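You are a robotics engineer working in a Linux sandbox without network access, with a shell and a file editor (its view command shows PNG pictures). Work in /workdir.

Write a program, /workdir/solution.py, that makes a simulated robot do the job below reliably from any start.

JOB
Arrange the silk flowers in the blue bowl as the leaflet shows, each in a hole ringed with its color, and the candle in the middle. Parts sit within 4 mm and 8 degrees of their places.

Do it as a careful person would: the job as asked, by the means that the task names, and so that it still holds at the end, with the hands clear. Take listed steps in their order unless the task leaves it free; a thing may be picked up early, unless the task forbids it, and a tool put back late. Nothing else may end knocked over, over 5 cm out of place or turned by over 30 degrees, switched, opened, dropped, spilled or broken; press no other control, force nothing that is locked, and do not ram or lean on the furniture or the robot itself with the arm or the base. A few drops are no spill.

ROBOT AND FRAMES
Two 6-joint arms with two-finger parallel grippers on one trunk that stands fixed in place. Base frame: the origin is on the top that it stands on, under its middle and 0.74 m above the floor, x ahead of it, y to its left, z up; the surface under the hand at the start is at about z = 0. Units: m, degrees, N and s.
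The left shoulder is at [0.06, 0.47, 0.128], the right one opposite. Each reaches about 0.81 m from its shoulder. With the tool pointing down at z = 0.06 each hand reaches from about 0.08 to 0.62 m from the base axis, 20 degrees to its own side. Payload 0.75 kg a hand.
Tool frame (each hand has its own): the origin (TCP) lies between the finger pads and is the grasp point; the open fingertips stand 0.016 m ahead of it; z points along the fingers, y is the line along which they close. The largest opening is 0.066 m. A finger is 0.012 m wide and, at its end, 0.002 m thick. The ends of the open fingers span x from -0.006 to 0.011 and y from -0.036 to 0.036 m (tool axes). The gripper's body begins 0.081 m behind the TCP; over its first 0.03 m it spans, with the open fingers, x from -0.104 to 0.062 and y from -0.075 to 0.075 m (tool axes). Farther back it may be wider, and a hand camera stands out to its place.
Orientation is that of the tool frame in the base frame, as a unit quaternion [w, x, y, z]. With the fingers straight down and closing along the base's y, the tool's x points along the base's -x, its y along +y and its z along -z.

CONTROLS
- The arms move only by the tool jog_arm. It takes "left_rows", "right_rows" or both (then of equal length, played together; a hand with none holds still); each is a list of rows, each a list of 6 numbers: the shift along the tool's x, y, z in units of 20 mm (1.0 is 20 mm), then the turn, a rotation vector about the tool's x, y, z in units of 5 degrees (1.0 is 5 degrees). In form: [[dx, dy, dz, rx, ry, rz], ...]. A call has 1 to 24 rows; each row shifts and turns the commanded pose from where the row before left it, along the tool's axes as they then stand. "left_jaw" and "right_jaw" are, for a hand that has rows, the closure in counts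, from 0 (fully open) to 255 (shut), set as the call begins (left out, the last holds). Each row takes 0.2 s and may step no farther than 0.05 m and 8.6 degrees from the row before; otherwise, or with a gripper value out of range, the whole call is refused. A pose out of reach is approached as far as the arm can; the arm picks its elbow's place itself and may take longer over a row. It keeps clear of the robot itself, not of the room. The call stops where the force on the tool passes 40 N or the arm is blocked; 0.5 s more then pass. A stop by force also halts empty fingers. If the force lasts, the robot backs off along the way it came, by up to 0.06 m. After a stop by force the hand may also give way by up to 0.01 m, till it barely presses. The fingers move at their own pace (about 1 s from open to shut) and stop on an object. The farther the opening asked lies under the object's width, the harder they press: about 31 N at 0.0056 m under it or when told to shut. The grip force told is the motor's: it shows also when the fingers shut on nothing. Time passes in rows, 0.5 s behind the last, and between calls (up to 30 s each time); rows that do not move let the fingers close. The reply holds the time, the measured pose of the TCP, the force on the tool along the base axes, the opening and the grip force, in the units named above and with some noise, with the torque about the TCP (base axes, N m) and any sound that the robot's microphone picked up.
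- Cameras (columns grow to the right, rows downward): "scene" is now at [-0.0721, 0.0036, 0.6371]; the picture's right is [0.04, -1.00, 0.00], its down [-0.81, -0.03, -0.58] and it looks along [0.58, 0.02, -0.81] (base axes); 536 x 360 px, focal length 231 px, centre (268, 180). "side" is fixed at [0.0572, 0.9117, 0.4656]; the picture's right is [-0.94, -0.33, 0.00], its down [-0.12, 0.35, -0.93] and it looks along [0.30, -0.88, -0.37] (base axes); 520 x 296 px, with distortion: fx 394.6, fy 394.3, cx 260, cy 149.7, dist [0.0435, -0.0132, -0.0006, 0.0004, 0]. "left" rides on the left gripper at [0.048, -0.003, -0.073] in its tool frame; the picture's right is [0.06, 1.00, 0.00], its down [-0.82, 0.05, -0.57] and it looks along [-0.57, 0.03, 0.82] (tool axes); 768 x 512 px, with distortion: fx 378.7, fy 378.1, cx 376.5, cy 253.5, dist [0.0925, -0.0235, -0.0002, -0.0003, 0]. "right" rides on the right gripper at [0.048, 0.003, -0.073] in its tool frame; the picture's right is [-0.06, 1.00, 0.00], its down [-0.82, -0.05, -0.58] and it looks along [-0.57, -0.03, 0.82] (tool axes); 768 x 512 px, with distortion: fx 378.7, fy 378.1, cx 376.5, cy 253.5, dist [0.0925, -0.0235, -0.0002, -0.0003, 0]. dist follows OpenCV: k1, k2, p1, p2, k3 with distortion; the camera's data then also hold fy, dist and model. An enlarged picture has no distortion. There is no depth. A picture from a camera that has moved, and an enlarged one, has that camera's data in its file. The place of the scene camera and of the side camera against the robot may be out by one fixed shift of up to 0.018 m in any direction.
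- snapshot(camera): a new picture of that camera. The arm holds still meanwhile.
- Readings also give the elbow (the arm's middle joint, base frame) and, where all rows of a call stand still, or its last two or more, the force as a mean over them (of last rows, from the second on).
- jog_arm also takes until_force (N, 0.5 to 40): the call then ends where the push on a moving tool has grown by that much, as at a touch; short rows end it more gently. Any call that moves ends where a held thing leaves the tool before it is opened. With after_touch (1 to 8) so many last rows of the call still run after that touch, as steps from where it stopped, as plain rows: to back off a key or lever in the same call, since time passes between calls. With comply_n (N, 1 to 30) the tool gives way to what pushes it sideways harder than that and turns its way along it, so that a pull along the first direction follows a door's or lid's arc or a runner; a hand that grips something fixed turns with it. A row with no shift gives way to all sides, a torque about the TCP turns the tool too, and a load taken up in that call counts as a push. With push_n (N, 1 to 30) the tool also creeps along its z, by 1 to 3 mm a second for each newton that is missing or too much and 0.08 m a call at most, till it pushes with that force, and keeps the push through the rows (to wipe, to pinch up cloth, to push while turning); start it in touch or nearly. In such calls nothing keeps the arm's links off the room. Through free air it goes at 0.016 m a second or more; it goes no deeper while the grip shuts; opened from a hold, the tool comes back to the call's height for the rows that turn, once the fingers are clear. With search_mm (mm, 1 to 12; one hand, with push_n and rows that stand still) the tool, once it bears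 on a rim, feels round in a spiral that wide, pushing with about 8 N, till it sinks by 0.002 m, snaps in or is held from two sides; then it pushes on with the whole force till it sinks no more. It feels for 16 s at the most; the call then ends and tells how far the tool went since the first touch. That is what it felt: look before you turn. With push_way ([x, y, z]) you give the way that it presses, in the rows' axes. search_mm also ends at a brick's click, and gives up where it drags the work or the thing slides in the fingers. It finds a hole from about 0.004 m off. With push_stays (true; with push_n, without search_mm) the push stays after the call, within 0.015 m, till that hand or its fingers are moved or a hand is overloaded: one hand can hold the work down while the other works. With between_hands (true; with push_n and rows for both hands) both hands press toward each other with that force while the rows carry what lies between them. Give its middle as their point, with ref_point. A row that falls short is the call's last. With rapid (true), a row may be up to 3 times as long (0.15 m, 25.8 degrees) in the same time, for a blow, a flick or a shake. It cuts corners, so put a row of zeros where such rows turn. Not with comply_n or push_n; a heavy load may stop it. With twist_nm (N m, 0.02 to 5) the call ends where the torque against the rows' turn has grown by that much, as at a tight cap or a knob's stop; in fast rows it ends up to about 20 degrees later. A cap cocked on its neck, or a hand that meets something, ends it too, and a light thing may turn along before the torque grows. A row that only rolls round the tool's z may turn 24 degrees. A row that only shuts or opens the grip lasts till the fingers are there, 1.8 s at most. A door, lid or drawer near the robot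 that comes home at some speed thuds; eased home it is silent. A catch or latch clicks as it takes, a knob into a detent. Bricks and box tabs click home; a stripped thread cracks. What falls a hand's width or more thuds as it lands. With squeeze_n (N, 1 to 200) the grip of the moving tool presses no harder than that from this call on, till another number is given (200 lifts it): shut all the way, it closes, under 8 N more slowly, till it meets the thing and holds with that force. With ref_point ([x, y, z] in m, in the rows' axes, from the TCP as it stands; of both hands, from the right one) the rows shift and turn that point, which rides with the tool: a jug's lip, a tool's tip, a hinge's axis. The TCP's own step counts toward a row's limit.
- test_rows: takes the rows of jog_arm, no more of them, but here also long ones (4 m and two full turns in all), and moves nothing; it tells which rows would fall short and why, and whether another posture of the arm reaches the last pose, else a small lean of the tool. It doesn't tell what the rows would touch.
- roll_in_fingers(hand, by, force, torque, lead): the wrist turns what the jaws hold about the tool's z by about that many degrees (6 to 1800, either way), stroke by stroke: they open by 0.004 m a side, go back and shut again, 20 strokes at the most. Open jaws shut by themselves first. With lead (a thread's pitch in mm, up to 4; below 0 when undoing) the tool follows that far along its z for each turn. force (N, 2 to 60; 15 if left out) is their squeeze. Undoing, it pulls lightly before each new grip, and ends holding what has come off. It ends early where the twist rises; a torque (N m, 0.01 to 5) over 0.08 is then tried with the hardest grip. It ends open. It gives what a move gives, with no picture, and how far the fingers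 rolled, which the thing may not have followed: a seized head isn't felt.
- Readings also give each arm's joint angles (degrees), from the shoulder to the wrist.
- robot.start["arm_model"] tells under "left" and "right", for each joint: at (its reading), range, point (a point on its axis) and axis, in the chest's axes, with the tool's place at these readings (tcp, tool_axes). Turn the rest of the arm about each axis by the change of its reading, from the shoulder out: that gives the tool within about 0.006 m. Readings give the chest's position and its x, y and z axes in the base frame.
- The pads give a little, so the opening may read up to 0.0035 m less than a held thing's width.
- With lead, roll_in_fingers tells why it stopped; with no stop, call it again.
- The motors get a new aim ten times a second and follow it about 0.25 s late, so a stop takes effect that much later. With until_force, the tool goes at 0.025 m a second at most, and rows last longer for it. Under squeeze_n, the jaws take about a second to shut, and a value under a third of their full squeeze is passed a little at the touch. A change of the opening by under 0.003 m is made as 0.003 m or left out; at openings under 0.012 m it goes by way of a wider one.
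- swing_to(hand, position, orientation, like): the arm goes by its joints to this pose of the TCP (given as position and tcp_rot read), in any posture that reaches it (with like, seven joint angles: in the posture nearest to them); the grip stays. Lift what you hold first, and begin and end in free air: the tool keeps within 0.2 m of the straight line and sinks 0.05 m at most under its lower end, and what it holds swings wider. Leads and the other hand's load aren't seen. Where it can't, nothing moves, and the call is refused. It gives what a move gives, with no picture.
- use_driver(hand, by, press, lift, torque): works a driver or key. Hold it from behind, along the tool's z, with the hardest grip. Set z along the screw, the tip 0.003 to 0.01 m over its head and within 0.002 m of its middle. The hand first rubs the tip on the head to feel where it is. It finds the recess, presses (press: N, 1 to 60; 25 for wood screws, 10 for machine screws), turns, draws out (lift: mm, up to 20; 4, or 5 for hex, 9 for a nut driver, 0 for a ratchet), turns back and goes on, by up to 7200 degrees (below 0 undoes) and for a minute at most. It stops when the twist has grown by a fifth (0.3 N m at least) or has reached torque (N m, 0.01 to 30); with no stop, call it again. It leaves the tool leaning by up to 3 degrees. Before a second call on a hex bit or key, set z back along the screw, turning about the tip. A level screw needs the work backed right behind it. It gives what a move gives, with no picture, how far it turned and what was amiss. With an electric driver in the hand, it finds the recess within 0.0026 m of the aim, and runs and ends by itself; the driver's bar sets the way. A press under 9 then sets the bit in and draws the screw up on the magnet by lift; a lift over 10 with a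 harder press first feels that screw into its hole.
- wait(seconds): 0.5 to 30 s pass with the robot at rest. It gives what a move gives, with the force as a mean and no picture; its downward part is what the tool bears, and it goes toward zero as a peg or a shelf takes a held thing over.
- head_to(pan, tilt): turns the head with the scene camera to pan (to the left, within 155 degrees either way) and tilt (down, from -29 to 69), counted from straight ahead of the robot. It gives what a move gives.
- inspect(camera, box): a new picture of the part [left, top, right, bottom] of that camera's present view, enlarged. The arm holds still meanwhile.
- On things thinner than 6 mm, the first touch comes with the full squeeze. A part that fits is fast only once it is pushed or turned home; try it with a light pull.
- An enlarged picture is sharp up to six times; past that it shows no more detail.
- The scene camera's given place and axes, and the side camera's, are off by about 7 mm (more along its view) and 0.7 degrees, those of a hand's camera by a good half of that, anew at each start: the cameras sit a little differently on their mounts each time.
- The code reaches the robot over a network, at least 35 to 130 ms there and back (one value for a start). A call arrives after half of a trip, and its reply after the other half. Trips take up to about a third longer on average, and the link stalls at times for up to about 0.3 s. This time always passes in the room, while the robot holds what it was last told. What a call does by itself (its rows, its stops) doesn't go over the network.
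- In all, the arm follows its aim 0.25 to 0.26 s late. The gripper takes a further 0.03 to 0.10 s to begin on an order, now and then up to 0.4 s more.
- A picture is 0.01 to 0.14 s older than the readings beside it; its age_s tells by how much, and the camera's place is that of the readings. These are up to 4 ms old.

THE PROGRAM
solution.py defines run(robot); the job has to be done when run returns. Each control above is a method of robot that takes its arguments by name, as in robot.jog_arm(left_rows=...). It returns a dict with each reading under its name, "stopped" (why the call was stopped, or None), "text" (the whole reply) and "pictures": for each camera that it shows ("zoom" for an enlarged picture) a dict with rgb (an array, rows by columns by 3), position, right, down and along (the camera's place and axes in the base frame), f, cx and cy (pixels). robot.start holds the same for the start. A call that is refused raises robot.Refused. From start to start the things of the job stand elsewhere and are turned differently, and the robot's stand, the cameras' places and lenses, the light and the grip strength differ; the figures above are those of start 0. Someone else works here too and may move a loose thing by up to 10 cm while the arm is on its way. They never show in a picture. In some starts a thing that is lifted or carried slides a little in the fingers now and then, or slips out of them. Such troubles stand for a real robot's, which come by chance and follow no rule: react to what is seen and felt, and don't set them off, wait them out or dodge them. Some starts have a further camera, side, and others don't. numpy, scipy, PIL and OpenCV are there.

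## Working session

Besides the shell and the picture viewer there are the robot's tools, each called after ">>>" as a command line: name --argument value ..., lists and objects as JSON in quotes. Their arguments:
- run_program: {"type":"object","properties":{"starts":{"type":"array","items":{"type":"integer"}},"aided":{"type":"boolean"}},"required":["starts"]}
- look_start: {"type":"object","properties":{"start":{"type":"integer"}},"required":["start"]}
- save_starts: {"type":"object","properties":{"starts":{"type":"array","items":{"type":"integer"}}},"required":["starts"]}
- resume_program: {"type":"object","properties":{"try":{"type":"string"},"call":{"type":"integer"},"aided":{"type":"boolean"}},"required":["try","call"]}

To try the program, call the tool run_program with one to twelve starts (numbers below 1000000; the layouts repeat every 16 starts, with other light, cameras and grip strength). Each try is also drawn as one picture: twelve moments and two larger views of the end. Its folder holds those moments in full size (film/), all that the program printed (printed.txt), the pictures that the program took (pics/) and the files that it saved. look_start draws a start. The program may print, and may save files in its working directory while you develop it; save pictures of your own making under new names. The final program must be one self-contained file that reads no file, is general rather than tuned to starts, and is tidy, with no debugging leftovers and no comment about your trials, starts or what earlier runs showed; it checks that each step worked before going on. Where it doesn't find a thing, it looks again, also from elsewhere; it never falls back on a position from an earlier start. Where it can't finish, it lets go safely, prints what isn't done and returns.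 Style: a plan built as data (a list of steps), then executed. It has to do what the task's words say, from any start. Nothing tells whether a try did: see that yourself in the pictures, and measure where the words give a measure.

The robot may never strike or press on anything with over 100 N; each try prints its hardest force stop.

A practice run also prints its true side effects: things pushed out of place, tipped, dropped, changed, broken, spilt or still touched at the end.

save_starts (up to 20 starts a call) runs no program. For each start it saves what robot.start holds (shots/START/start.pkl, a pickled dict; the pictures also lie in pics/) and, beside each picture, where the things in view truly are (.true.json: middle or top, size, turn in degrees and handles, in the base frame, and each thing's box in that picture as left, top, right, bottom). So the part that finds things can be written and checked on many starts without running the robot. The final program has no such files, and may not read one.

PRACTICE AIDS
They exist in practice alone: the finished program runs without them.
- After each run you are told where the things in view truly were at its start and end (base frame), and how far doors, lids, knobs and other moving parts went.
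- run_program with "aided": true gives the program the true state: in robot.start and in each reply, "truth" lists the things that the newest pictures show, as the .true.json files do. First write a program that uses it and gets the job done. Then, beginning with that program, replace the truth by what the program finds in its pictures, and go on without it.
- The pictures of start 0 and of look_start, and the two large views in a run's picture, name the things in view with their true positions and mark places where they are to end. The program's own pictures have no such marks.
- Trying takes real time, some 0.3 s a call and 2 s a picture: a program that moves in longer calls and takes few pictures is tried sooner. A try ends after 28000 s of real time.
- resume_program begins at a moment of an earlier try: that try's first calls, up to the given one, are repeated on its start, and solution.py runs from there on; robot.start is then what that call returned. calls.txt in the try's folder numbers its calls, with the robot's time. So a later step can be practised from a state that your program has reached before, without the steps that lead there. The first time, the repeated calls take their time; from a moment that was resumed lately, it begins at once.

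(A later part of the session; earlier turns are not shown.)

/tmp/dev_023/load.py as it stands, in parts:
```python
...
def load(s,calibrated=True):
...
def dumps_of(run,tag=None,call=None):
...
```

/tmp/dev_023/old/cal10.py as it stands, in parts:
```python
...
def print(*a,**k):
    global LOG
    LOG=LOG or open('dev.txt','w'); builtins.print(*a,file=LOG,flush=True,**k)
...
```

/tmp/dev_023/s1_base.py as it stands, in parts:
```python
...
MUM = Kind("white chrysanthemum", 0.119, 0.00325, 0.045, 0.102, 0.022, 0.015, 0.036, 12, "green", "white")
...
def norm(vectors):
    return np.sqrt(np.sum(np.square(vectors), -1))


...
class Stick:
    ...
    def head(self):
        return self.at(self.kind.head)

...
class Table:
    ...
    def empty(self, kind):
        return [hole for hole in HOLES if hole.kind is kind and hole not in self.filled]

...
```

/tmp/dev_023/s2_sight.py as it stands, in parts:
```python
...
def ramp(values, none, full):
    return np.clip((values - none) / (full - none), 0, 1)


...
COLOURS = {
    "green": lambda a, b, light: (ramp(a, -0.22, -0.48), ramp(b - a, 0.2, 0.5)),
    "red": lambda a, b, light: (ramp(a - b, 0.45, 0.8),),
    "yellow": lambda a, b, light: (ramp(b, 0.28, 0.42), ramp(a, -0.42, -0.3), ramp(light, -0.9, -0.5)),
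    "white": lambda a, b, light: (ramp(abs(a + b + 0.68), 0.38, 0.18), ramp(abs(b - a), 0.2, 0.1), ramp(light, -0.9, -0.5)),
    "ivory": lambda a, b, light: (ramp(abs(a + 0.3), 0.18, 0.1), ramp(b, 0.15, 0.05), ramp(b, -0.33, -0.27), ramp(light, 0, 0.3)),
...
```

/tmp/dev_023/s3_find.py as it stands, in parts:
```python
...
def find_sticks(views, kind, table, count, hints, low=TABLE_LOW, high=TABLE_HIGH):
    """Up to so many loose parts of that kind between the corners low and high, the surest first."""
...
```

```bash
cd /workdir/dev; cat s5_plan.py; cat s9_dev.py; cat t121.py; cat load.py; cat tsurv.py; cat tclose.py
```

```text
# ---------------------------------------------------------------- choosing how to take and to put a part

ROLLS = pose(rot_z(np.radians(np.arange(0, 360, 10))))
BACK_OFF = np.array([0.0, 0.025, 0.05])    # along the tool, from a part that the open fingers are round
OVER_MOUTH = 0.035                         # a part starts on its way into a hole this far over it
GOOD_ENOUGH = 5.0                          # least score of a pick and a put together, of 8 at best


@dataclass(frozen=True)
class Hold:
    """A way to hold a part."""
    kind: Kind
    at: float        # where along the part
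    lean: float      # angle between the tool and the part's axis; above zero the stem points to the camera's side
    ahead: float     # how much nearer to the fingertips than usual
    radius: float
    width: float     # opening that should be read
    cost: float

    @property
    def point(self):
        return PAD + self.ahead * UP

    def held(self):
        """The part in the tool's frame."""
        axis = rot_y(np.radians(self.lean)) @ -UP
        return Stick(self.kind, self.point - axis * self.at, axis)


def head_holds(kind):
    """Holds with which a part can be put into its hole."""
    return [Hold(kind, kind.head, lean, ahead, kind.head_radius, kind.grip_width,
                 abs(abs(lean) - 45) / 100 + 0.2 * (lean < 0) + 80 * ahead)
            for ahead in (0.0, max(0.005, 0.016 - kind.head_radius)) for lean in (45, 60, 75, 90, 30, 20, -30, -45, -60, -75, -90)]


def other_holds(kind):
    """Holds that only serve to move a part."""
    by_stem = [Hold(kind, at, lean, 0.007, kind.stem_radius + 0.003, 1.85 * kind.stem_radius,
                    1 + abs(abs(lean) - 90) / 100 + 5 * (kind.bare - at))
               for at in np.arange(kind.bare - 0.012, 0.012, -0.018) for lean in (90, -90, 65, -65, 115, -115)]
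    return [Hold(kind, kind.head, -120, 0.002, kind.head_radius, kind.grip_width, 0.7)] + by_stem


def tools_at(frames, held):
    """Tool poses that bring the held part into those frames, with the hand on the side of their x axis."""
    return frames @ inverse(frame_along(held.tip, held.axis, -UP))


def shifted(tools, shifts):
    return pose(position=shifts) @ tools[..., None, :, :]


def backed(tools, distances):
    return tools[..., None, :, :] @ shift(z=-np.asarray(distances))


def rate(arm, strokes, radius, hard, soft=()):
    """How roomy each stroke is for a hand that is just open round that radius. Soft solids may be brushed."""
    q = arm.backward(strokes)
    room, scores = stroke_room(q), np.full(len(q), -np.inf)
    keep = np.flatnonzero((room > 2) & (strokes[:, 0, 2, 2] < 0.1))
    if len(keep):
        hand = hand_balls(2 * radius + 0.003)
        hard_gap, soft_gap = (arm.clearance(q[keep], hand, solids, 4).min(-1) for solids in (hard, soft))
        score = 1.5 * ramp(hard_gap, 0, 0.015) + 1.5 * ramp(soft_gap, -0.01, 0.012) + ramp(room[keep], 0, 14)
        scores[keep] = np.where((hard_gap > 0.0015) & (soft_gap > -0.008), score, -np.inf)
    return scores


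def best_opening(tool, radius, solids):
    """The opening that leaves the fingers as much room inside as outside."""
    def room(opening):
        balls = hand_balls(opening)
        return min(opening / 2 - radius, np.min(gaps(apply(tool, balls[:, :3]), solids) - balls[:, 3]))

    return min(FULL_OPENING, max(2 * radius + np.arange(0.004, 0.021, 0.002), key=room))


def way_out(stick, solids):
    """Shifts that take the part up, after a slide from under whatever is over it."""
    slides = [np.zeros(3)]
    if stick.axis[2] < 0.8:
        slides += [direction(bearing) * far + 0.002 * UP for bearing, far in zip(*grid(np.arange(16) * np.pi / 8, (0.025, 0.05, 0.09)))]
    balls = stick.balls(30) + (0, 0, 0, 0.002)

    def trouble(slide):
        shifts = np.vstack([np.linspace(0, slide, 13)[1:], slide + np.outer(np.arange(1, 17) * 0.004, UP)])
        overlap = np.maximum(balls[:, 3] - gaps(balls[:, :3] + shifts[:, None], solids), 0)
        return np.sum(overlap.max(-1) * norm(np.diff(shifts, axis=0, prepend=0))) + 0.0015 * norm(slide)

    slide = min(slides, key=trouble)
    return np.array([slide, slide + 0.04 * UP, slide + 0.08 * UP])


@dataclass
class Stroke:
    """The best of several strokes: its score and the tool's pose at the part."""
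    score: float
    tool: np.ndarray


def best_stroke(scores, tools):
    return Stroke(scores.max(), tools[scores.argmax()])


@dataclass
class Errand:
    """Which arm takes which part, and how. Without a hole, the part is only moved to where it can be taken better."""
    stick: Stick
    arm: Arm
    hold: Hold
    tool: np.ndarray
    hole: Hole = None


class Planner(Cell):
    def hard_solids(self, arm):
        return self.table.built_solids() + self.surroundings(arm)

    def plan_pick(self, arm, hold, stick, out):
        tools = tools_at(stick.frame() @ ROLLS, hold.held())
        strokes = np.concatenate([backed(tools, BACK_OFF[::-1]), shifted(tools, out)], 1)
        sunk = max(0, stick.kind.head_radius + 0.001 - stick.head[2])    # it can't be: the table is that much lower there
        scores = rate(arm, shift(z=sunk) @ strokes, hold.radius, self.hard_solids(arm), self.table.loose_solids(without=stick))
        return best_stroke(scores - np.abs(tools[:, 2, 1]), tools)

    def plan_put(self, arm, held, radius, hole, table=None):
        """The tool's pose is the one with the part's lower end at the hole's mouth."""
        table = table or self.table
        mouth = table.frog @ hole.frame()
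        tools, axis = tools_at(mouth @ ROLLS, held), mouth[:3, 2]
        going_in = shifted(tools, np.outer([OVER_MOUTH, 0, -hole.depth - 0.003], axis))
        strokes = np.concatenate([going_in, backed(going_in[:, -1], BACK_OFF[1:])], 1)
        return best_stroke(rate(arm, strokes, radius, table.solids() + self.surroundings(arm)), tools)

    def plan_errand(self, sticks, whim, like=None):
        """The best next errand for those parts; they are shared out among the holes so that few need be moved first."""
        kind, table = sticks[0].kind, self.table
        outs = [way_out(stick, table.built_solids() + table.loose_solids(without=stick)) for stick in sticks]

        def plan_picks(holds):
            ways = [(arm, hold) for arm in self.arms for hold in holds]
            picks = [[self.plan_pick(arm, hold, stick, out) for arm, hold in ways] for stick, out in zip(sticks, outs)]
            scores = np.array([[pick.score - 10 * norm(out[0]) for pick in row] for row, out in zip(picks, outs)])
            scores += [0.5 * (arm is (like and like.arm)) - hold.cost for arm, hold in ways] + RNG.normal(0, whim, scores.shape)
            return ways, picks, scores

        ways, picks, taking = plan_picks(head_holds(kind))
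        holes = table.empty(kind)
        putting = np.array([[self.plan_put(arm, hold.held(), hold.radius, hole).score + 0.5 * (hole is (like and like.hole))
                             for arm, hold in ways] for hole in holes])
        both = taking[:, None] + putting
        best = both.max(-1)
        log('  plan', kind.name, 'take', taking.max(-1).round(1), 'put', putting.max(-1).round(1), 'both', best.round(1).tolist())  #DEV
        s, h = max(zip(*linear_sum_assignment(np.maximum(best, 0), maximize=True)), key=lambda pair: best[pair])
        if best[s, h] > GOOD_ENOUGH:
            w = both[s, h].argmax()
            return Errand(sticks[s], *ways[w], picks[s][w].tool, holes[h])
        ways, picks, taking = plan_picks(head_holds(kind) + other_holds(kind))
        s, w = np.unravel_index(taking.argmax(), taking.shape)
        if np.isinf(taking[s, w]):
            raise Setback(f"no hand can get at a {kind.name}")
        return Errand(sticks[s], *ways[w], picks[s][w].tool)

    def plan_lay_down(self, arm, held, radius):
        """Tool pose that lays the held part on a free place, best on one from which it can go straight into a hole.

        Where the fingers would meet the table first, the part's head is let go from a little higher.
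        """
        kind, count = held.kind, 1500
        axes = direction(RNG.uniform(0, 2 * np.pi, count), np.radians(kind.lying_slope))
        tips = RNG.uniform((0.08, -0.42, 0), (0.5, 0.45, 0), (count, 3)) - axes * (1, 1, 0) * kind.head
        tips[:, 2] = kind.stem_radius + 0.002
        points = tips[:, None] + axes[:, None] * np.linspace(0, kind.length, 8)[:, None]
        free = gaps(points, self.obstacles(arm)).min(-1) - kind.head_radius
        on_table = np.all((points[..., :2] > TABLE_LOW + 0.06) & (points[..., :2] < TABLE_HIGH - 0.06), (1, 2))
        keep = np.flatnonzero((free > 0.015) & on_table)[:400]
        frames = frame_along(tips[keep], axes[keep])

        def rate_there(arm, tools, radius):
            strokes = np.concatenate([shifted(tools, [0.08 * UP]), backed(tools, BACK_OFF)], 1)
            return rate(arm, strokes, radius, self.obstacles(arm))

        def put_score(way):
            arm, hold = way
            return max(self.plan_put(arm, hold.held(), hold.radius, hole).score for hole in self.table.empty(kind)) - hold.cost

        ways = sorted(((put_score(way), *way) for way in product(self.arms, head_holds(kind))), key=lambda way: -way[0])
        onward = np.max([rate_there(a, tools_at(frames, hold.held()), hold.radius) + score for score, a, hold in ways[:24]], 0)
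        for raised in np.radians([0, 2, 5, 10, 18, 30]):
            tools = tools_at(frames @ pose(rot_y(raised)), held)
            scores = rate_there(arm, tools, radius) + np.maximum(onward, 0) + ramp(free[keep], 0, 0.05)
            if np.isfinite(scores).sum() > 3:
                return best_stroke(scores, tools).tool
        raise Setback(f"there is no place to lay the {kind.name} down")

    def plan_frog_aside(self, arm, held):
        """Tool pose that stands the held frog on a free place near by."""
        places = RNG.uniform((0.1, -0.4, FROG_HEIGHT), (0.5, 0.45, FROG_HEIGHT), (600, 3))
        free = gaps(places, self.obstacles(arm), 0.2) - FROG_RADIUS
        tools = pose(rot_z(RNG.uniform(0, 2 * np.pi, len(places))), places) @ inverse(held)
        strokes = np.concatenate([shifted(tools, [0.08 * UP]), backed(tools, BACK_OFF)], 1)
        scores = rate(arm, strokes, CUP_RADIUS, self.obstacles(arm)) + 8 * ramp(free, 0, 0.03) - 4 * norm(places - arm.tool[:3, 3])
        if not np.isfinite(scores).any():
            raise Setback("there is no place to stand the frog on")
        return best_stroke(scores, tools).tool

    def access(self, turn):
        """How well the arms would get at all holes of the frog if it sat in the bowl with that turn."""
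        scores = []
        for hole in RINGED_HOLES:
            earlier = [other for other in RINGED_HOLES if KINDS.index(other.kind) < KINDS.index(hole.kind)]
            table = replace(self.table, frog=pose(rot_z(turn), np.r_[self.table.bowl, SEATED_HEIGHT]), loose=[], filled=earlier)
            scores.append([max(0, *(self.plan_put(arm, hold.held(), hold.radius, hole, table).score for hold in head_holds(hole.kind)[:3]))
                           for arm in self.arms])
        return 2 * np.max(scores, 1).min() + np.mean(scores)

    def plan_frog(self):
        """The arm that carries the frog, its tool's pose in the frog's frame and the frog's turn in the bowl."""
        turns = np.radians(np.arange(0, 360, 15))
        access = np.tile([self.access(turn) for turn in turns[:8]], 3)
        leans = np.radians([0, 15, -15, 30, -30])
        grasps = (shift(z=0.017) @ ROLLS[:, None] @ pose(rot_y(np.pi + leans)) @ pose(position=-PAD)).reshape(-1, 4, 4)
        seats = pose(rot_z(turns), np.r_[self.table.bowl, SEATED_HEIGHT])
        without_frog, options = replace(self.table, frog=None), []
        for arm in self.arms:
            def rate_at(frog):
                strokes = np.concatenate([shifted(frog @ grasps, [0.09 * UP]), backed(frog @ grasps, BACK_OFF)], 1)
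                hard = without_frog.fixed_solids() + self.surroundings(arm)
                return rate(arm, strokes, CUP_RADIUS + 0.004, hard, without_frog.loose_solids())

            scores = rate_at(self.table.frog) + [rate_at(seat) for seat in seats] + access[:, None] - 2 * np.tile(np.abs(leans), len(ROLLS))
            t, g = np.unravel_index(scores.argmax(), scores.shape)
            options.append((scores[t, g], arm, grasps[g], turns[t]))
        score, *choice = max(options, key=lambda option: option[0])
        log('  frog plan', access[:8].round(1), score, choice[0].name, choice[1][:3, 2], np.degrees(choice[2]))  #DEV
        if np.isinf(score):
            raise Setback("no arm can carry the frog to the bowl")
        return choice


import pickle, time, builtins
np.set_printoptions(precision=4, suppress=True, linewidth=200)
LOG = open('dev.txt', 'w')
STATE = dict(calls=0, truth=[], t=0, pics=0, zooms=0)
def log(*a): builtins.print(f"[{STATE['calls']}|{STATE['calls'] + STATE['zooms']}|{STATE['t']:.0f}s]", *a, file=LOG, flush=True)
def watch(job):
    robot = job.robot
    class Spy:
        def __getattr__(self, name):
            f = getattr(robot, name)
            if name in ('start', 'Refused'): return f
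            def g(**k):
                STATE['calls'] += 1
                STATE['zooms'] += name == 'inspect'
                r = f(**k)
                STATE['t'] = r.get('time_s', STATE['t'])
                if r.get('pictures'): STATE['pics'] += 1
                if r.get('truth') and r.get('pictures'): STATE['truth'] = r['truth']
                if r.get('stopped'): log('STOPPED', r['stopped'])
                for line in r['text'].split('\n'):
                    if 'out of reach' in line: log('SHORT', line[:200])
                    if 'sound' in line or 'heard' in line: log('SOUND', line[:150])
                return r
            return g
    spy = Spy()
    for x in [job, job.head, *job.arms, *job.cameras.values()]: x.robot = spy
def true_of(stick):
    c = stick.at(stick.kind.length / 2)
    ts = [t for t in STATE['truth'] if stick.kind.name.split()[-1] in t['name']]
    if not ts: return None
    t = min(ts, key=lambda t: norm(t['centre'] - c))
    return t, (c - t['centre']) * 1000, np.degrees(np.arccos(stick.axis[2])) - t['tilt']
def log_sticks(job, tag, sticks):
    for s in sticks:
        t = true_of(s)
        log('  ', tag, s.kind.name.split()[-1][:5], 'mid', s.at(s.kind.length / 2).round(3), 'axis', s.axis.round(2), 'fit', s.fit.round(2), 'score', round(s.score), *(('ERR', t[1].round(1), 'dtilt', round(t[2], 1)) if t and tag != 'survey' else ()))
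def log_seated(job, arm, hole):
    log('   seated', hole.kind.name, hole.bearing, 'frog', job.table.frog[:3, 3])
def log_trouble(t):
    import traceback
    log('SETBACK', repr(t), '' if isinstance(t, Setback) else traceback.format_exc())

def plain(x):
    if isinstance(x, Kind): return ('#kind', KINDS.index(x))
    if isinstance(x, Hole): return ('#hole', HOLES.index(x))
    if isinstance(x, View): return ('#view', x.camera.name, x.call, x.frame, x.given, x.camera.table_tone, plain(x.blockers))
    if isinstance(x, (Cylinder, Box, Stick, Table)): return ('#obj', type(x).__name__, {k: plain(v) for k, v in x.__dict__.items()})
    if isinstance(x, (list, set)): return [plain(v) for v in x]
    return x
def dump(job, tag, views, extra=None):
    with open('dumps.pkl', 'ab') as f: pickle.dump(dict(tag=tag, call=STATE['calls'], views=plain(views), table=plain(job.table), extra=plain(extra), truth=STATE['truth'], arms=[(a.offset, a.q) for a in job.arms]), f)
def log_holders(before, after):
    for a, b in zip(before, after):
        if a is not b:
            ts = [t for t in STATE['truth'] if 'holder' in t['name']]
            log('   holder', b.middle[:2].round(3), 'moved', ((inverse(a.frame) @ b.frame)[:2, 3] * 1000).round(1), np.degrees((inverse(a.frame) @ b.frame)[1, 0]).round(1), *(['ERR', (min((b.middle - t['centre'] for t in ts), key=norm)[:2] * 1000).round(1)] if ts else []))
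exec(open('/workdir/dev/load.py').read())
np.set_printoptions(precision=3)
from pics import by_call
d=next(dumps_of('026_start121','survey',326)); tb=d['table']; tb.loose=[]
r=R(); r.start={'pictures':{}}
r0=robot_of(9)
arms=[Arm(r0,n) for n in ('left','right')]
def pic(p):
    j=json.load(open(p[:-4]+'.json')); j['rgb']=cv2.imread(p)[...,::-1].copy(); return j
cams={}
for a,(off,q) in zip(arms,d['arms']):
    c=Camera(r0,a.name,a); a.offset=off
    cams[a.name]=c
m26=by_call('026_start121'); m25=by_call('025_start121')
for n,c in cams.items():
    v=[v for v in d['views'] if v.camera.name==n][0]
    e=inverse(c.locate(v.given))@v.frame; c.error=np.r_[e[:3,3],Rotation.from_matrix(e[:3,:3]).as_rotvec()]; c.table_tone=v.camera.table_tone
    print(n,c.error,[np.abs(c.locate(w.given)-w.frame).max().round(4) for w in d['views'] if w.camera.name==n])
def view(call):
    p=m25[call]; n='left' if 'left' in p else 'right'; c=cams[n]; j=pic(p)
    v=View(c,j,[]); v.blockers=ROBOT_SOLIDS+tb.built_solids()+finger_solids(c.locate(v.given,error=np.zeros(6))@inverse(c.mount),0.066); v.call=call; return v
hand=[c for c in m25 if c>266 and ('left' in m25[c] or 'right' in m25[c])]
V={c:view(c) for c in hand}
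head=np.array([0.475,0.029,0.016])+0.0425*direction(np.radians(113),np.radians(12))
if __name__=='__main__':
  print(head,[h.bearing for h in tb.filled])
  ims=[]
  for c,v in V.items():
    val,seen=v.colour('white',corners(head,0.008)+unit(v.eye-head)*0.02)
    if seen.mean()>0.5:
        px=v.project(head)[0].astype(int); t=v.sample(np.moveaxis(v.tones,0,-1).astype(np.float32),corners(head,0.008))[0].mean(0)
        print(c,v.camera.name,'dist',norm(v.eye-head).round(2),'white',val.mean().round(2),'tones',t)
        im=cv2.getRectSubPix(v.rgb,(160,160),px.astype(float)); w=cv2.getRectSubPix((v.maps['white',0.0][...,0]*255).astype(np.uint8),(160,160),px.astype(float)); ims.append(np.hstack([im,np.dstack([w]*3)]))
  sheet(ims[:16],4,420)
import os,pickle,time,json,sys; sys.path.insert(0,'/workdir/dev'); os.chdir('/workdir/dev')
PARTS=['s1_base.py','s2_sight.py','s3_find.py','s4_cell.py','s5_plan.py','s6_job.py']
exec(compile(''.join(open(p).read() for p in PARTS),'parts','exec'))
np.set_printoptions(precision=1,suppress=True,linewidth=190)
VERBOSE=False
def log(*a):
    if VERBOSE: print(*a)
def log_sticks(*a): pass
from sheet import sheet
class R: pass
def robot_of(s):
    r=R(); r.start=pickle.load(open(f'../shots/{s}/start.pkl','rb')); return r
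def table_of(D):
    tb=Table()
    for t in D['truth']:
        p=np.array(t['centre']); n=t['name']
        if 'bowl' in n: tb.bowl=p[:2]
        elif 'frog' in n: tb.frog=pose(rot_z(np.radians(t['yaw'])),[*p[:2],0.03])
        elif 'holder' in n: tb.holders.append(Box(pose(rot_z(np.radians(t['yaw'])),p),t['size']))
        elif 'leaflet' in n: tb.leaflet=pose(rot_z(np.radians(t['yaw']+90)),[*p[:2],0])@shift(-0.0965)
    return tb
def load(s,calibrated=True):
    D=pickle.load(open(f'../data/col{s}.pkl','rb')); r=robot_of(s)
    arms=[Arm(r,n) for n in ('left','right')]; cams={a.name:Camera(r,a.name,a) for a in arms}; cams['scene']=Camera(r,'scene')
    if calibrated:
        for a,o in zip(arms,D['offset']): a.offset=o
        for n,c in cams.items(): c.error=D['error'][n]
    V=[]
    for x in D['rec']:
        g=x['given']; v=View(cams[x['cam']],dict(rgb=cv2.imdecode(x['rgb'],1),right=g[:3,0],down=g[:3,1],along=g[:3,2],position=g[:3,3],f=x['focal'][0],fy=x['focal'][1],cx=x['centre'][0]+.5,cy=x['centre'][1]+.5,dist=x['bend']),[]); v.tag=x['tag']
        v.blockers=list(ROBOT_SOLIDS)
        for a,q,o in zip(arms,x['q'],x['opening']): v.blockers+=finger_solids(a.forward(q+a.offset),o) if a.name==x['cam'] else a.solids(q+a.offset,o)
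        V.append(v)
    return D,V,table_of(D),cams

STATE=dict(calls=0)
def dump(*a): pass
def log_holders(*a): pass
def dumps_of(run,tag=None,call=None):
    from pics import by_call
    m=by_call(run); f=open(f'../runs/{run}/dumps.pkl','rb')
    def real(x):
        if isinstance(x,list): return [real(v) for v in x]
        if isinstance(x,tuple) and x and isinstance(x[0],str):
            if x[0]=='#kind': return KINDS[x[1]]
            if x[0]=='#hole': return HOLES[x[1]]
            if x[0]=='#obj':
                o=object.__new__(globals()[x[1]]); o.__dict__.update({k:real(v) for k,v in x[2].items()}); return o
            _,name,c,frame,given,tone,bl=x
            p=m[c]; j=json.load(open(p[:-4]+'.json')); j['rgb']=cv2.imread(p)[...,::-1].copy()
            cam=R(); cam.name=name; cam.table_tone=tone; cam.locate=lambda g:frame
            v=View(cam,j,real(bl)); v.call=c; return v
        return x
    while True:
        try: d=pickle.load(f)
        except EOFError: return
        if (tag is None or d['tag']==tag) and (call is None or d['call']==call): yield {k:real(v) if k in('views','table','extra') else v for k,v in d.items()}
from tclose import *
r,c,k=sys.argv[1],int(sys.argv[2]),KINDS[int(sys.argv[3])]; at=np.array(eval(sys.argv[4]))
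d=next(dumps_of(r if '_' in r else '022_start'+r,'survey',c)); tb=d['table']; V=d['views']
tb.holders=[refine_holder(V,h) for h in tb.holders]
sp=head_spots(V,k,tb.built_solids()+ROBOT_SOLIDS,TABLE_LOW,TABLE_HIGH)[:20]; print((sp*1000).round().astype(int).tolist())
found=find_sticks(V,k,tb,5,tb.loose)
for s in found: print(s.head.round(3).tolist(),s.axis.round(2).tolist(),s.fit.round(2).tolist(),round(s.score))
ims=[]
for v in V:
    p,dd=v.project(at[None]); p=p[0].astype(int)
    if dd[0]<0 or not(0<p[0]<v.size[0] and 0<p[1]<v.size[1]): continue
    im=v.rgb.copy()
    for s in found: draw_stick(im,v,s,(255,0,255))
    R_=int(0.11*v.focal[0]/dd[0]); im=cv2.copyMakeBorder(im,R_,R_,R_,R_,0)[p[1]:p[1]+2*R_,p[0]:p[0]+2*R_].copy()
    im=cv2.resize(im,(450,300)) if 0 else im
    cv2.putText(im,v.camera.name,(5,15),0,0.5,(0,255,255),1); ims.append(im)
sheet(ims,4,400)
from tholder import *
def draw_stick(im,v,s,col):
    px,d=v.project(s.at(np.linspace(0,s.kind.length,25)))
    for p in px[d>0.02]: cv2.circle(im,tuple(int(x) for x in p),2,col,-1)
    p,dd=v.project(s.head[None])
    if dd[0]>0.02: cv2.circle(im,tuple(int(x) for x in p[0]),int(s.kind.head_radius*v.focal[0]/dd[0]),col,1)
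if __name__=='__main__':
    ims=[]
    for a in sys.argv[1:]:
        r,c=a.split(':'); d=next(dumps_of(r if '_' in r else '022_start'+r,'close',int(c))); st=d['extra']
        found=find_sticks(d['views'],st.kind,d['table'],3,[st],st.head[:2]-0.13,st.head[:2]+0.13)
        print(a,[(s.head.round(3).tolist(),s.fit.round(2).tolist(),round(s.score)) for s in found])
        for v in d['views']:
            im=v.rgb.copy()
            for s in d['table'].loose: draw_stick(im,v,s,(0,255,255))
            for s in found: draw_stick(im,v,s,(255,0,255))
            cv2.putText(im,a,(5,25),0,0.9,(0,255,255),2)
            ims.append(im)
    sheet(ims,4,480)
```

```bash
cd /workdir/dev; cat > tcol.py <<'EOF'
exec(open('/workdir/dev/load.py').read())
np.set_printoptions(precision=2)
import glob
VAR={'old':COLOURS['white'],
'B':lambda a,b,light:(ramp(a+b+0.2*np.clip(light,-1,0),-0.3,-0.5), ramp(a+b,-1.06,-0.86), ramp(abs(b-a),0.22,0.12), ramp(light,-1.6,-1.1))}
runs=sorted(os.path.basename(os.path.dirname(p)) for r in sys.argv[2:] for p in glob.glob(f'../runs/{r}_*/dumps.pkl'))
for run in runs:
    for d in dumps_of(run,sys.argv[1]):
        tb=d['table']; V=d['views']
        if sys.argv[1]=='close' and d['extra'].kind is not MUM: continue
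        if sys.argv[1]=='survey' and len(V)<10: continue
        out={}
        for n,c in VAR.items():
            COLOURS['white']=c
            for v in V: v.maps={}
            RNG=np.random.default_rng(0)
            st=d['extra']
            out[n]=find_sticks(V,MUM,tb,3,[st],st.head[:2]-0.13,st.head[:2]+0.13) if st else find_sticks(V,MUM,tb,len(tb.empty(MUM))+1,tb.loose)
        line=[]
        for s in out['old']:
            m=[o for o in out['B'] if norm(o.head-s.head)<0.02]
            line.append(f"{s.score:.0f}/{s.fit[2]:.2f}->"+(f"{m[0].score:.0f}/{m[0].fit[2]:.2f} d{norm(m[0].head-s.head)*1000:.1f}" if m else 'LOST'))
        for o in out['B']:
            if all(norm(o.head-s.head)>=0.02 for s in out['old']): line.append(f"NEW {o.head} {o.fit} {o.score:.0f}")
        print(run,d['call'],len(tb.empty(MUM)),' | '.join(line),flush=True)
EOF
ls ../runs | sed 's/_.*//' | uniq -c | tail -6; ls ../runs/02[2-6]*/dumps.pkl | wc -l
(timeout 560 python tcol.py survey 022 023 > /tmp/c1.txt 2>&1 & timeout 560 python tcol.py survey 024 026 > /tmp/c2.txt 2>&1; wait); cat /tmp/c1.txt /tmp/c2.txt
```

```text
     12 021
     12 022
      8 023
     10 024
     12 025
      2 026
32
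022_start64 147 3 108/0.88->113/0.98 d4.1 | 79/0.89->81/0.91 d1.2 | 47/0.87->53/0.97 d8.7
022_start64 284 1 62/0.67->60/0.64 d0.1
022_start64 441 0 
022_start64 524 0 
022_start64 563 0 
022_start64 618 0 
022_start64 657 0 
022_start65 150 3 94/0.92->95/0.93 d2.9 | 89/0.91->89/0.90 d3.0 | 68/0.91->71/0.96 d0.3
022_start65 279 1 98/0.93->100/0.95 d1.2 | 50/0.87->38/0.92 d8.1
022_start65 329 1 89/0.74->90/0.75 d0.4 | 39/0.97->LOST | NEW [ 0.2  -0.27  0.06] [0.46 0.14 0.57] 51
022_start65 378 1 147/0.89->149/0.92 d0.3
022_start65 426 1 104/0.87->105/0.92 d0.7
022_start67 145 3 99/0.76->101/0.73 d3.6 | 97/0.81->103/0.91 d0.6 | 75/0.86->76/0.91 d0.5
022_start69 145 3 85/0.87->88/0.96 d0.2 | 84/0.85->90/0.96 d1.5 | 37/0.72->37/0.76 d1.5
022_start69 336 1 57/0.79->59/0.82 d2.4
022_start69 494 0 37/0.93->37/0.95 d0.8
022_start69 555 0 
022_start69 605 0 31/0.94->33/0.96 d9.2
022_start69 656 0 36/0.85->37/0.89 d1.4
022_start70 149 3 96/0.90->98/0.96 d0.4 | 68/0.78->70/0.78 d1.1
022_start70 263 1 
022_start70 317 1 39/0.93->40/0.94 d0.9
022_start73 147 3 108/0.94->108/0.96 d0.8 | 93/0.92->96/0.93 d0.6 | 51/0.56->54/0.73 d0.4
022_start73 286 1 58/0.44->66/0.83 d2.2
022_start73 340 1 37/0.89->38/0.97 d0.3
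022_start73 616 0 
022_start74 187 3 114/0.83->116/0.86 d0.3 | 99/0.98->99/0.99 d0.7 | 84/0.93->85/0.97 d1.4 | NEW [ 0.36 -0.41  0.06] [0.47 0.08 0.26] 37
022_start75 147 3 102/0.80->108/0.93 d2.9 | 72/0.91->75/0.98 d1.0 | 65/0.76->68/0.90 d2.5
022_start76 147 3 94/0.94->96/0.94 d2.5 | 84/0.82->87/0.89 d0.2 | 83/0.97->83/0.98 d1.2 | 40/0.30->40/0.30 d0.3
022_start77 144 3 117/0.78->127/0.97 d3.3 | 78/0.90->79/0.86 d8.2 | 63/0.75->65/0.82 d0.7
022_start78 141 3 106/0.94->107/0.95 d0.3 | 76/0.39->43/0.39 d4.8 | 75/0.79->79/0.91 d0.6 | 73/0.56->77/0.65 d2.0
022_start78 256 1 64/0.66->67/0.73 d3.6
022_start79 153 3 96/0.65->98/0.69 d0.3 | 75/0.80->81/0.98 d3.1 | 44/0.73->44/0.76 d1.1
023_start80 165 3 81/0.82->83/0.88 d1.1 | 62/0.83->65/0.90 d5.4 | 56/0.88->57/0.92 d0.9 | 34/0.60->34/0.64 d10.4
023_start80 367 1 52/0.67->60/0.87 d2.5 | 34/0.86->35/0.89 d5.4
023_start80 505 0 
023_start80 557 0 
023_start80 648 0 
023_start80 1037 0 
023_start81 142 3 103/0.88->109/0.95 d4.6 | 85/0.92->84/0.91 d1.1 | 83/0.75->83/0.75 d0.0 | NEW [0.59 0.22 0.02] [0.  0.  0.8] 31
023_start81 430 0 33/0.90->35/0.98 d1.5
023_start81 644 0 37/0.81->37/0.81 d0.0
023_start82 148 3 96/0.96->98/0.99 d1.0 | 81/0.72->84/0.82 d0.6 | 55/0.91->57/0.99 d5.6
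023_start82 635 0 28/0.92->LOST | NEW [ 0.29 -0.04  0.17] [0.31 0.91 0.8 ] 26
023_start85 235 3 120/0.69->136/0.95 d2.6 | 94/0.89->94/0.90 d1.2 | 36/0.66->36/0.60 d0.7
023_start85 393 1 101/0.76->104/0.83 d3.8 | NEW [0.32 0.05 0.16] [0.15 0.65 0.91] 31
023_start85 781 0 
023_start88 219 3 113/0.86->119/0.94 d3.4 | 92/0.96->92/0.98 d0.3 | 70/0.79->75/0.93 d0.3
023_start88 343 1 110/0.88->114/0.95 d2.5
023_start91 150 3 89/0.85->89/0.84 d2.2 | 81/0.80->85/0.94 d0.4 | 65/0.94->66/0.96 d1.1
023_start93 155 3 79/0.97->79/0.98 d0.7 | 74/0.91->75/0.92 d0.1 | 52/0.86->53/0.89 d0.3 | 46/0.36->45/0.34 d0.2
023_start94 176 3 95/0.81->97/0.91 d1.5 | 87/0.78->91/0.87 d0.3 | 79/0.61->82/0.67 d0.5
023_start94 648 0 
024_start100 145 3 78/0.86->82/0.90 d3.4 | 70/0.84->72/0.94 d1.1 | 53/0.95->53/0.97 d0.1
024_start102 143 3 75/0.73->75/0.67 d3.5 | 59/0.89->62/0.96 d4.2 | 39/0.96->39/0.96 d0.3
024_start103 147 3 126/0.93->127/0.95 d0.1 | 89/0.89->92/0.95 d2.6 | 87/0.93->89/0.97 d1.0
024_start104 153 3 141/0.93->144/0.98 d0.1 | 83/0.93->84/0.95 d1.1 | 83/0.33->101/0.50 d9.1 | 42/0.89->45/0.95 d4.3
024_start104 270 1 71/0.98->73/1.00 d4.9 | 45/0.98->45/0.98 d8.7
024_start105 147 3 107/0.87->109/0.90 d2.4 | 91/0.82->91/0.83 d0.9 | 50/0.62->53/0.93 d9.3
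024_start105 302 0 
024_start105 432 0 
024_start106 144 3 128/0.92->132/0.98 d5.9 | 100/0.96->101/0.97 d0.9 | 75/0.90->78/0.96 d0.2
024_start108 146 3 83/0.80->85/0.84 d3.6 | 79/0.97->79/0.98 d3.6 | 66/0.89->70/0.96 d0.9 | 45/0.40->45/0.40 d0.1
024_start111 146 3 93/0.84->94/0.84 d3.8 | 88/0.80->90/0.82 d2.5 | 35/0.49->35/0.52 d0.8
024_start97 144 3 104/0.92->103/0.89 d0.9 | 78/0.94->78/0.93 d1.2 | 76/0.92->79/0.98 d1.0
024_start97 402 0 35/0.91->38/0.99 d2.0
024_start97 453 0 40/0.96->42/0.99 d4.0
024_start99 222 3 98/0.64->99/0.70 d1.6 | 77/0.81->81/0.87 d1.2 | 73/0.79->75/0.84 d1.4 | 42/0.85->39/0.83 d12.3
026_start113 148 3 126/0.80->128/0.84 d1.2 | 89/0.95->89/0.94 d0.5 | 71/0.91->74/0.98 d0.1 | NEW [0.45 0.23 0.05] [0.9  0.94 0.32] 28
026_start121 187 3 111/0.96->110/0.95 d2.3 | 107/0.86->109/0.94 d0.4 | 45/0.76->48/0.94 d1.0
026_start121 326 1 40/0.80->42/0.93 d0.5 | 26/0.29->29/0.40 d3.6
```

```bash
cd /workdir/dev; cat s1_base.py | sed -n 1,330p
```

```text
"""Builds the silk flower centerpiece: frog into the bowl, nine flowers into the frog, then the candle.

The arms and cameras are first calibrated on the frog's coloured rings.  Every flower is then found
in the pictures, taken by its head, measured in the hand and pushed into its hole along the hole's axis.
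"""
from contextlib import suppress
from copy import copy
from dataclasses import dataclass, field, replace
from functools import cached_property
from itertools import product

import cv2
import numpy as np
from scipy.ndimage import maximum_filter
from scipy.optimize import least_squares, linear_sum_assignment
from scipy.sparse.csgraph import dijkstra
from scipy.spatial.transform import Rotation

cv2.setNumThreads(1)
UP = np.array([0.0, 0.0, 1.0])
FAR = 3.0
TABLE_LOW, TABLE_HIGH = np.array([-0.04, -0.66]), np.array([0.76, 0.68])
RNG = np.random.default_rng(0)


class Setback(Exception):
    """A step went wrong in a way that a new look and a new try may mend."""


# ---------------------------------------------------------------- the parts

@dataclass(frozen=True)
class Kind:
    """A stick-shaped part. Lengths run along its axis from the end that goes into the frog."""
    name: str
    length: float
    stem_radius: float
    bare: float          # the stem has no leaves up to here
    head: float          # middle of the head, where the part is held
    head_radius: float
    head_half: float     # half of the head's length
    grip_width: float    # opening that is read when the head is held
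    lying_slope: float   # rise of the axis, in degrees, when the part lies on the table
    stem_colour: str
    head_colour: str


MUM = Kind("white chrysanthemum", 0.119, 0.00325, 0.045, 0.102, 0.022, 0.015, 0.036, 12, "green", "white")
ROSE = Kind("red rose", 0.120, 0.00325, 0.045, 0.103, 0.020, 0.016, 0.032, 11, "green", "red")
TULIP = Kind("yellow tulip", 0.179, 0.00325, 0.092, 0.158, 0.016, 0.021, 0.023, 5, "green", "yellow")
CANDLE = Kind("candle", 0.190, 0.0095, 0.165, 0.165, 0.008, 0.020, 0.013, 0, "ivory", "ivory")
KINDS = (MUM, ROSE, TULIP, CANDLE)

FROG_RADIUS, FROG_HEIGHT, CUP_RADIUS, CUP_HEIGHT = 0.0555, 0.030, 0.0145, 0.024
RING_INNER, RING_OUTER = 0.0065, 0.0092
BOWL_RADIUS, BOWL_HEIGHT, BOWL_FLOOR = 0.083, 0.071, 0.047
SEATED_HEIGHT = BOWL_FLOOR + FROG_HEIGHT
HOLDER_LENGTHS, HOLDER_WIDTH, HOLDER_HEIGHT, HOLDER_PITCH = (0.204, 0.272), 0.064, 0.035, 0.068
LEAFLET_WIDTH, LEAFLET_HEIGHT, LEAFLET_LEAN = 0.42, 0.29, np.radians(24)


@dataclass(frozen=True)
class Hole:
    """A hole of the frog, in the frame of the frog's top."""
    kind: Kind
    bearing: float
    radius: float
    lean: float
    height: float = 0.0
    depth: float = 0.028

    def frame(self):
        """Frame at the mouth, with z pointing out of the hole."""
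        turn = rot_z(np.radians(self.bearing))
        return pose(turn @ rot_y(np.radians(self.lean)), turn @ [self.radius, 0, self.height])


RINGED_HOLES = [Hole(kind, first + 120 * k, radius, lean)
                for kind, first, radius, lean in ((MUM, 0, 0.0445, 24), (ROSE, 60, 0.0445, 24), (TULIP, 30, 0.025, 12))
                for k in range(3)]
HOLES = RINGED_HOLES + [Hole(CANDLE, 0, 0, 0, CUP_HEIGHT, 0.026)]


# ---------------------------------------------------------------- geometry (all of it works on stacks, too)

def rot_about(angle, i, j):
    angle = np.asarray(angle, float)
    out = np.zeros(angle.shape + (3, 3))
    out[..., 3 - i - j, 3 - i - j] = 1
    out[..., i, i] = out[..., j, j] = np.cos(angle)
    out[..., j, i] = np.sin(angle)
    out[..., i, j] = -out[..., j, i]
    return out


def rot_x(angle):
    return rot_about(angle, 1, 2)


def rot_y(angle):
    return rot_about(angle, 2, 0)


def rot_z(angle):
    return rot_about(angle, 0, 1)


def pose(rotation=np.eye(3), position=(0.0, 0.0, 0.0)):
    rotation, position = np.asarray(rotation, float), np.asarray(position, float)
    out = np.zeros(np.broadcast_shapes(rotation.shape[:-2], position.shape[:-1]) + (4, 4))
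    out[..., :3, :3], out[..., :3, 3], out[..., 3, 3] = rotation, position, 1
    return out


def shift(x=0.0, y=0.0, z=0.0):
    return pose(position=np.stack(np.broadcast_arrays(x, y, z), -1))


def nudge(six):
    """Pose made of a shift and a rotation vector."""
    return pose(cv2.Rodrigues(np.array(six[3:], float))[0], six[:3])


def inverse(frame):
    back = np.swapaxes(frame[..., :3, :3], -1, -2)
    return pose(back, -(back @ frame[..., :3, 3:])[..., 0])


def apply(frame, points):
    return np.asarray(points, float) @ np.swapaxes(frame[..., :3, :3], -1, -2) + frame[..., None, :3, 3]


def norm(vectors):
    return np.sqrt(np.sum(np.square(vectors), -1))


def unit(vectors):
    return np.asarray(vectors, float) / (norm(vectors)[..., None] + 1e-12)


def angle_between(a, b):
    return np.degrees(np.arccos(np.clip(np.sum(unit(a) * unit(b), -1), -1, 1)))


def direction(bearing, rise=0.0):
    bearing, rise = np.broadcast_arrays(bearing, rise)
    return np.stack([np.cos(rise) * np.cos(bearing), np.cos(rise) * np.sin(bearing), np.sin(rise)], -1)


def frame_along(position, z, x_hint=(0.01, 0.003, 1.0)):
    """Frame with the given z axis whose x axis is as near as can be to the hint."""
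    z = unit(z)
    x = unit(x_hint - z * np.sum(z * x_hint, -1)[..., None])
    return pose(np.stack([x, np.cross(z, x), np.broadcast_to(z, x.shape)], -1), position)


def grid(*axes):
    """All combinations of the values on the axes, as one flat array for each axis."""
    return [a.ravel() for a in np.meshgrid(*axes, indexing="ij")]


def corners(middle, half):
    return np.asarray(middle) + np.stack(grid(*[(-1, 1)] * 3), -1) * half


def circle(middle, radius):
    return middle + direction(np.arange(8) * np.pi / 4) * radius


# ---------------------------------------------------------------- solids and the model of the table

class Cylinder:
    def __init__(self, a, b, radius):
        a, b = np.asarray(a, float), np.asarray(b, float)
        self.middle, self.axis, self.half, self.radius = (a + b) / 2, unit(b - a), norm(b - a) / 2, radius
        self.reach = np.hypot(self.half, radius)

    def distance(self, points):
        offset = points - self.middle
        along = offset @ self.axis
        out = np.sqrt(np.maximum(np.einsum("ij,ij->i", offset, offset) - along * along, 0)) - self.radius
        over = np.abs(along) - self.half
        return np.minimum(np.maximum(out, over), 0) + np.hypot(np.maximum(out, 0), np.maximum(over, 0))

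    def span(self, eye, rays):
        """Distances along the unit rays at which they go in and come out."""
        start = eye - self.middle
        along, way = start @ self.axis, rays @ self.axis + 1e-9
        a, b = 1 - way * way + 1e-8, np.sum(rays * start, -1) - along * way
        root = np.sqrt(np.maximum(b * b - a * (norm(start) ** 2 - along * along - self.radius ** 2), 0))
        cap = self.half / np.abs(way)
        return np.maximum((-b - root) / a, -along / way - cap), np.minimum((-b + root) / a, -along / way + cap)


class Box:
    def __init__(self, frame, size):
        self.frame, self.half = frame, np.asarray(size) / 2
        self.middle, self.reach = frame[:3, 3], norm(self.half)

    def distance(self, points):
        out = np.abs((points - self.middle) @ self.frame[:3, :3]) - self.half
        return np.minimum(out.max(-1), 0) + norm(np.maximum(out, 0))

    def span(self, eye, rays):
        """Distances along the unit rays at which they go in and come out."""
        start, way = (eye - self.middle) @ self.frame[:3, :3], rays @ self.frame[:3, :3] + 1e-9
        side = self.half / np.abs(way)
        return (-start / way - side).max(-1), (-start / way + side).min(-1)


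def upright(position, low, high, radius):
    return Cylinder([position[0], position[1], low], [position[0], position[1], high], radius)


def gaps(points, solids, limit=0.1):
    """Distance of each point from the nearest solid, up to the limit."""
    flat = points.reshape(-1, 3)
    out, square = np.full(len(flat), limit), np.einsum("ij,ij->i", flat, flat)
    for solid in solids:
        near = np.flatnonzero(square - 2 * flat @ solid.middle < (solid.reach + limit) ** 2 - solid.middle @ solid.middle)
        if len(near):
            out[near] = np.minimum(out[near], solid.distance(flat[near]))
    return out.reshape(points.shape[:-1])


def ranges(eye, rays, solids):
    """How far each unit ray gets before it meets one of the solids."""
    out = np.full(rays.shape[:-1], FAR)
    for solid in solids:
        near, far = solid.span(eye, rays)
        out = np.where((near < far) & (far > 0), np.minimum(out, near), out)
    return out


@dataclass(eq=False)
class Stick:
    """A flower or the candle: its lower end and the direction from there to its head."""
    kind: Kind
    tip: np.ndarray
    axis: np.ndarray
    score: float = 0.0
    fit: np.ndarray = None    # how well its stem, its lower end and its head fit the pictures (0 to 1)

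    def at(self, along):
        return self.tip + np.multiply.outer(along, self.axis)

    @property
    def head(self):
        return self.at(self.kind.head)

    def frame(self):
        return frame_along(self.tip, self.axis)

    def moved(self, frame):
        return replace(self, tip=apply(frame, [self.tip])[0], axis=frame[:3, :3] @ self.axis)

    def solids(self):
        kind = self.kind
        neck = self.at(kind.head - kind.head_half)
        return [Cylinder(self.tip, neck, kind.stem_radius), Cylinder(neck, self.at(kind.length), kind.head_radius)]

    def balls(self, count=9):
        """Rows of x, y, z and radius: so many for the stem and one for the head."""
        kind = self.kind
        along = np.linspace(kind.stem_radius, kind.head - kind.head_half, count)
        return np.vstack([np.c_[self.at(along), np.full(count, kind.stem_radius)], np.r_[self.head, kind.head_radius]])


def frog_solids(frog):
    top, axis = frog[:3, 3], frog[:3, 2]
    return [Cylinder(top - axis * FROG_HEIGHT, top, FROG_RADIUS), Cylinder(top, top + axis * CUP_HEIGHT, CUP_RADIUS)]


def seated(hole, frog):
    """The part of that hole as it stands when it is home."""
    mouth = frog @ hole.frame()
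    return Stick(hole.kind, mouth[:3, 3] - mouth[:3, 2] * hole.depth, mouth[:3, 2])


@dataclass
class Table:
    """What is known of the things on the table."""
    bowl: np.ndarray = None      # x and y of its middle
    frog: np.ndarray = None      # frame of its top
    leaflet: np.ndarray = None   # frame at the middle of its lower edge, x pointing behind it
    holders: list = field(default_factory=list)
    loose: list = field(default_factory=list)
    filled: list = field(default_factory=list)
    tried: set = field(default_factory=set)    # holes into which a part has been pushed, with or without success

    def bowl_solids(self):
        if self.bowl is None:
            return []
        return [upright(self.bowl, 0.045, BOWL_HEIGHT, BOWL_RADIUS), upright(self.bowl, 0, 0.045, 0.062)]

    def leaflet_solids(self):
        if self.leaflet is None:
            return []
        panel = self.leaflet @ pose(rot_y(LEAFLET_LEAN)) @ shift(0.02, 0, LEAFLET_HEIGHT / 2)
        return [Box(panel, (0.04, LEAFLET_WIDTH, LEAFLET_HEIGHT)),
                Box(self.leaflet @ shift(0.14, 0, 0.07), (0.14, LEAFLET_WIDTH, 0.14))]

    @property
    def frog_seated(self):
        return (self.frog is not None and abs(self.frog[2, 3] - SEATED_HEIGHT) < 0.01
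                and angle_between(self.frog[:3, 2], UP) < 3.5 and norm(self.frog[:2, 3] - self.bowl) < 0.01)

    def placed(self):
        return [seated(hole, self.frog) for hole in self.filled]

    def empty(self, kind):
        return [hole for hole in HOLES if hole.kind is kind and hole not in self.filled]

    def fixed_solids(self):
        return self.holders + self.leaflet_solids() + self.bowl_solids() + ([] if self.frog is None else frog_solids(self.frog))

    def loose_solids(self, without=None):
        return [solid for stick in self.loose if stick is not without for solid in stick.solids()]

    def built_solids(self):
        return self.fixed_solids() + [solid for stick in self.placed() for solid in stick.solids()]

    def solids(self):
        return self.built_solids() + self.loose_solids()


# ---------------------------------------------------------------- the arms

UPPER_ARM, UPPER_BEND, FOREARM, HAND = np.hypot(0.3, 0.06), np.arctan2(0.06, 0.3), 0.3, 0.1997
JOINT_LOW = np.radians([-60, -60, 28, -168, 14, -168])     # inside the real ranges and off the singular postures
```

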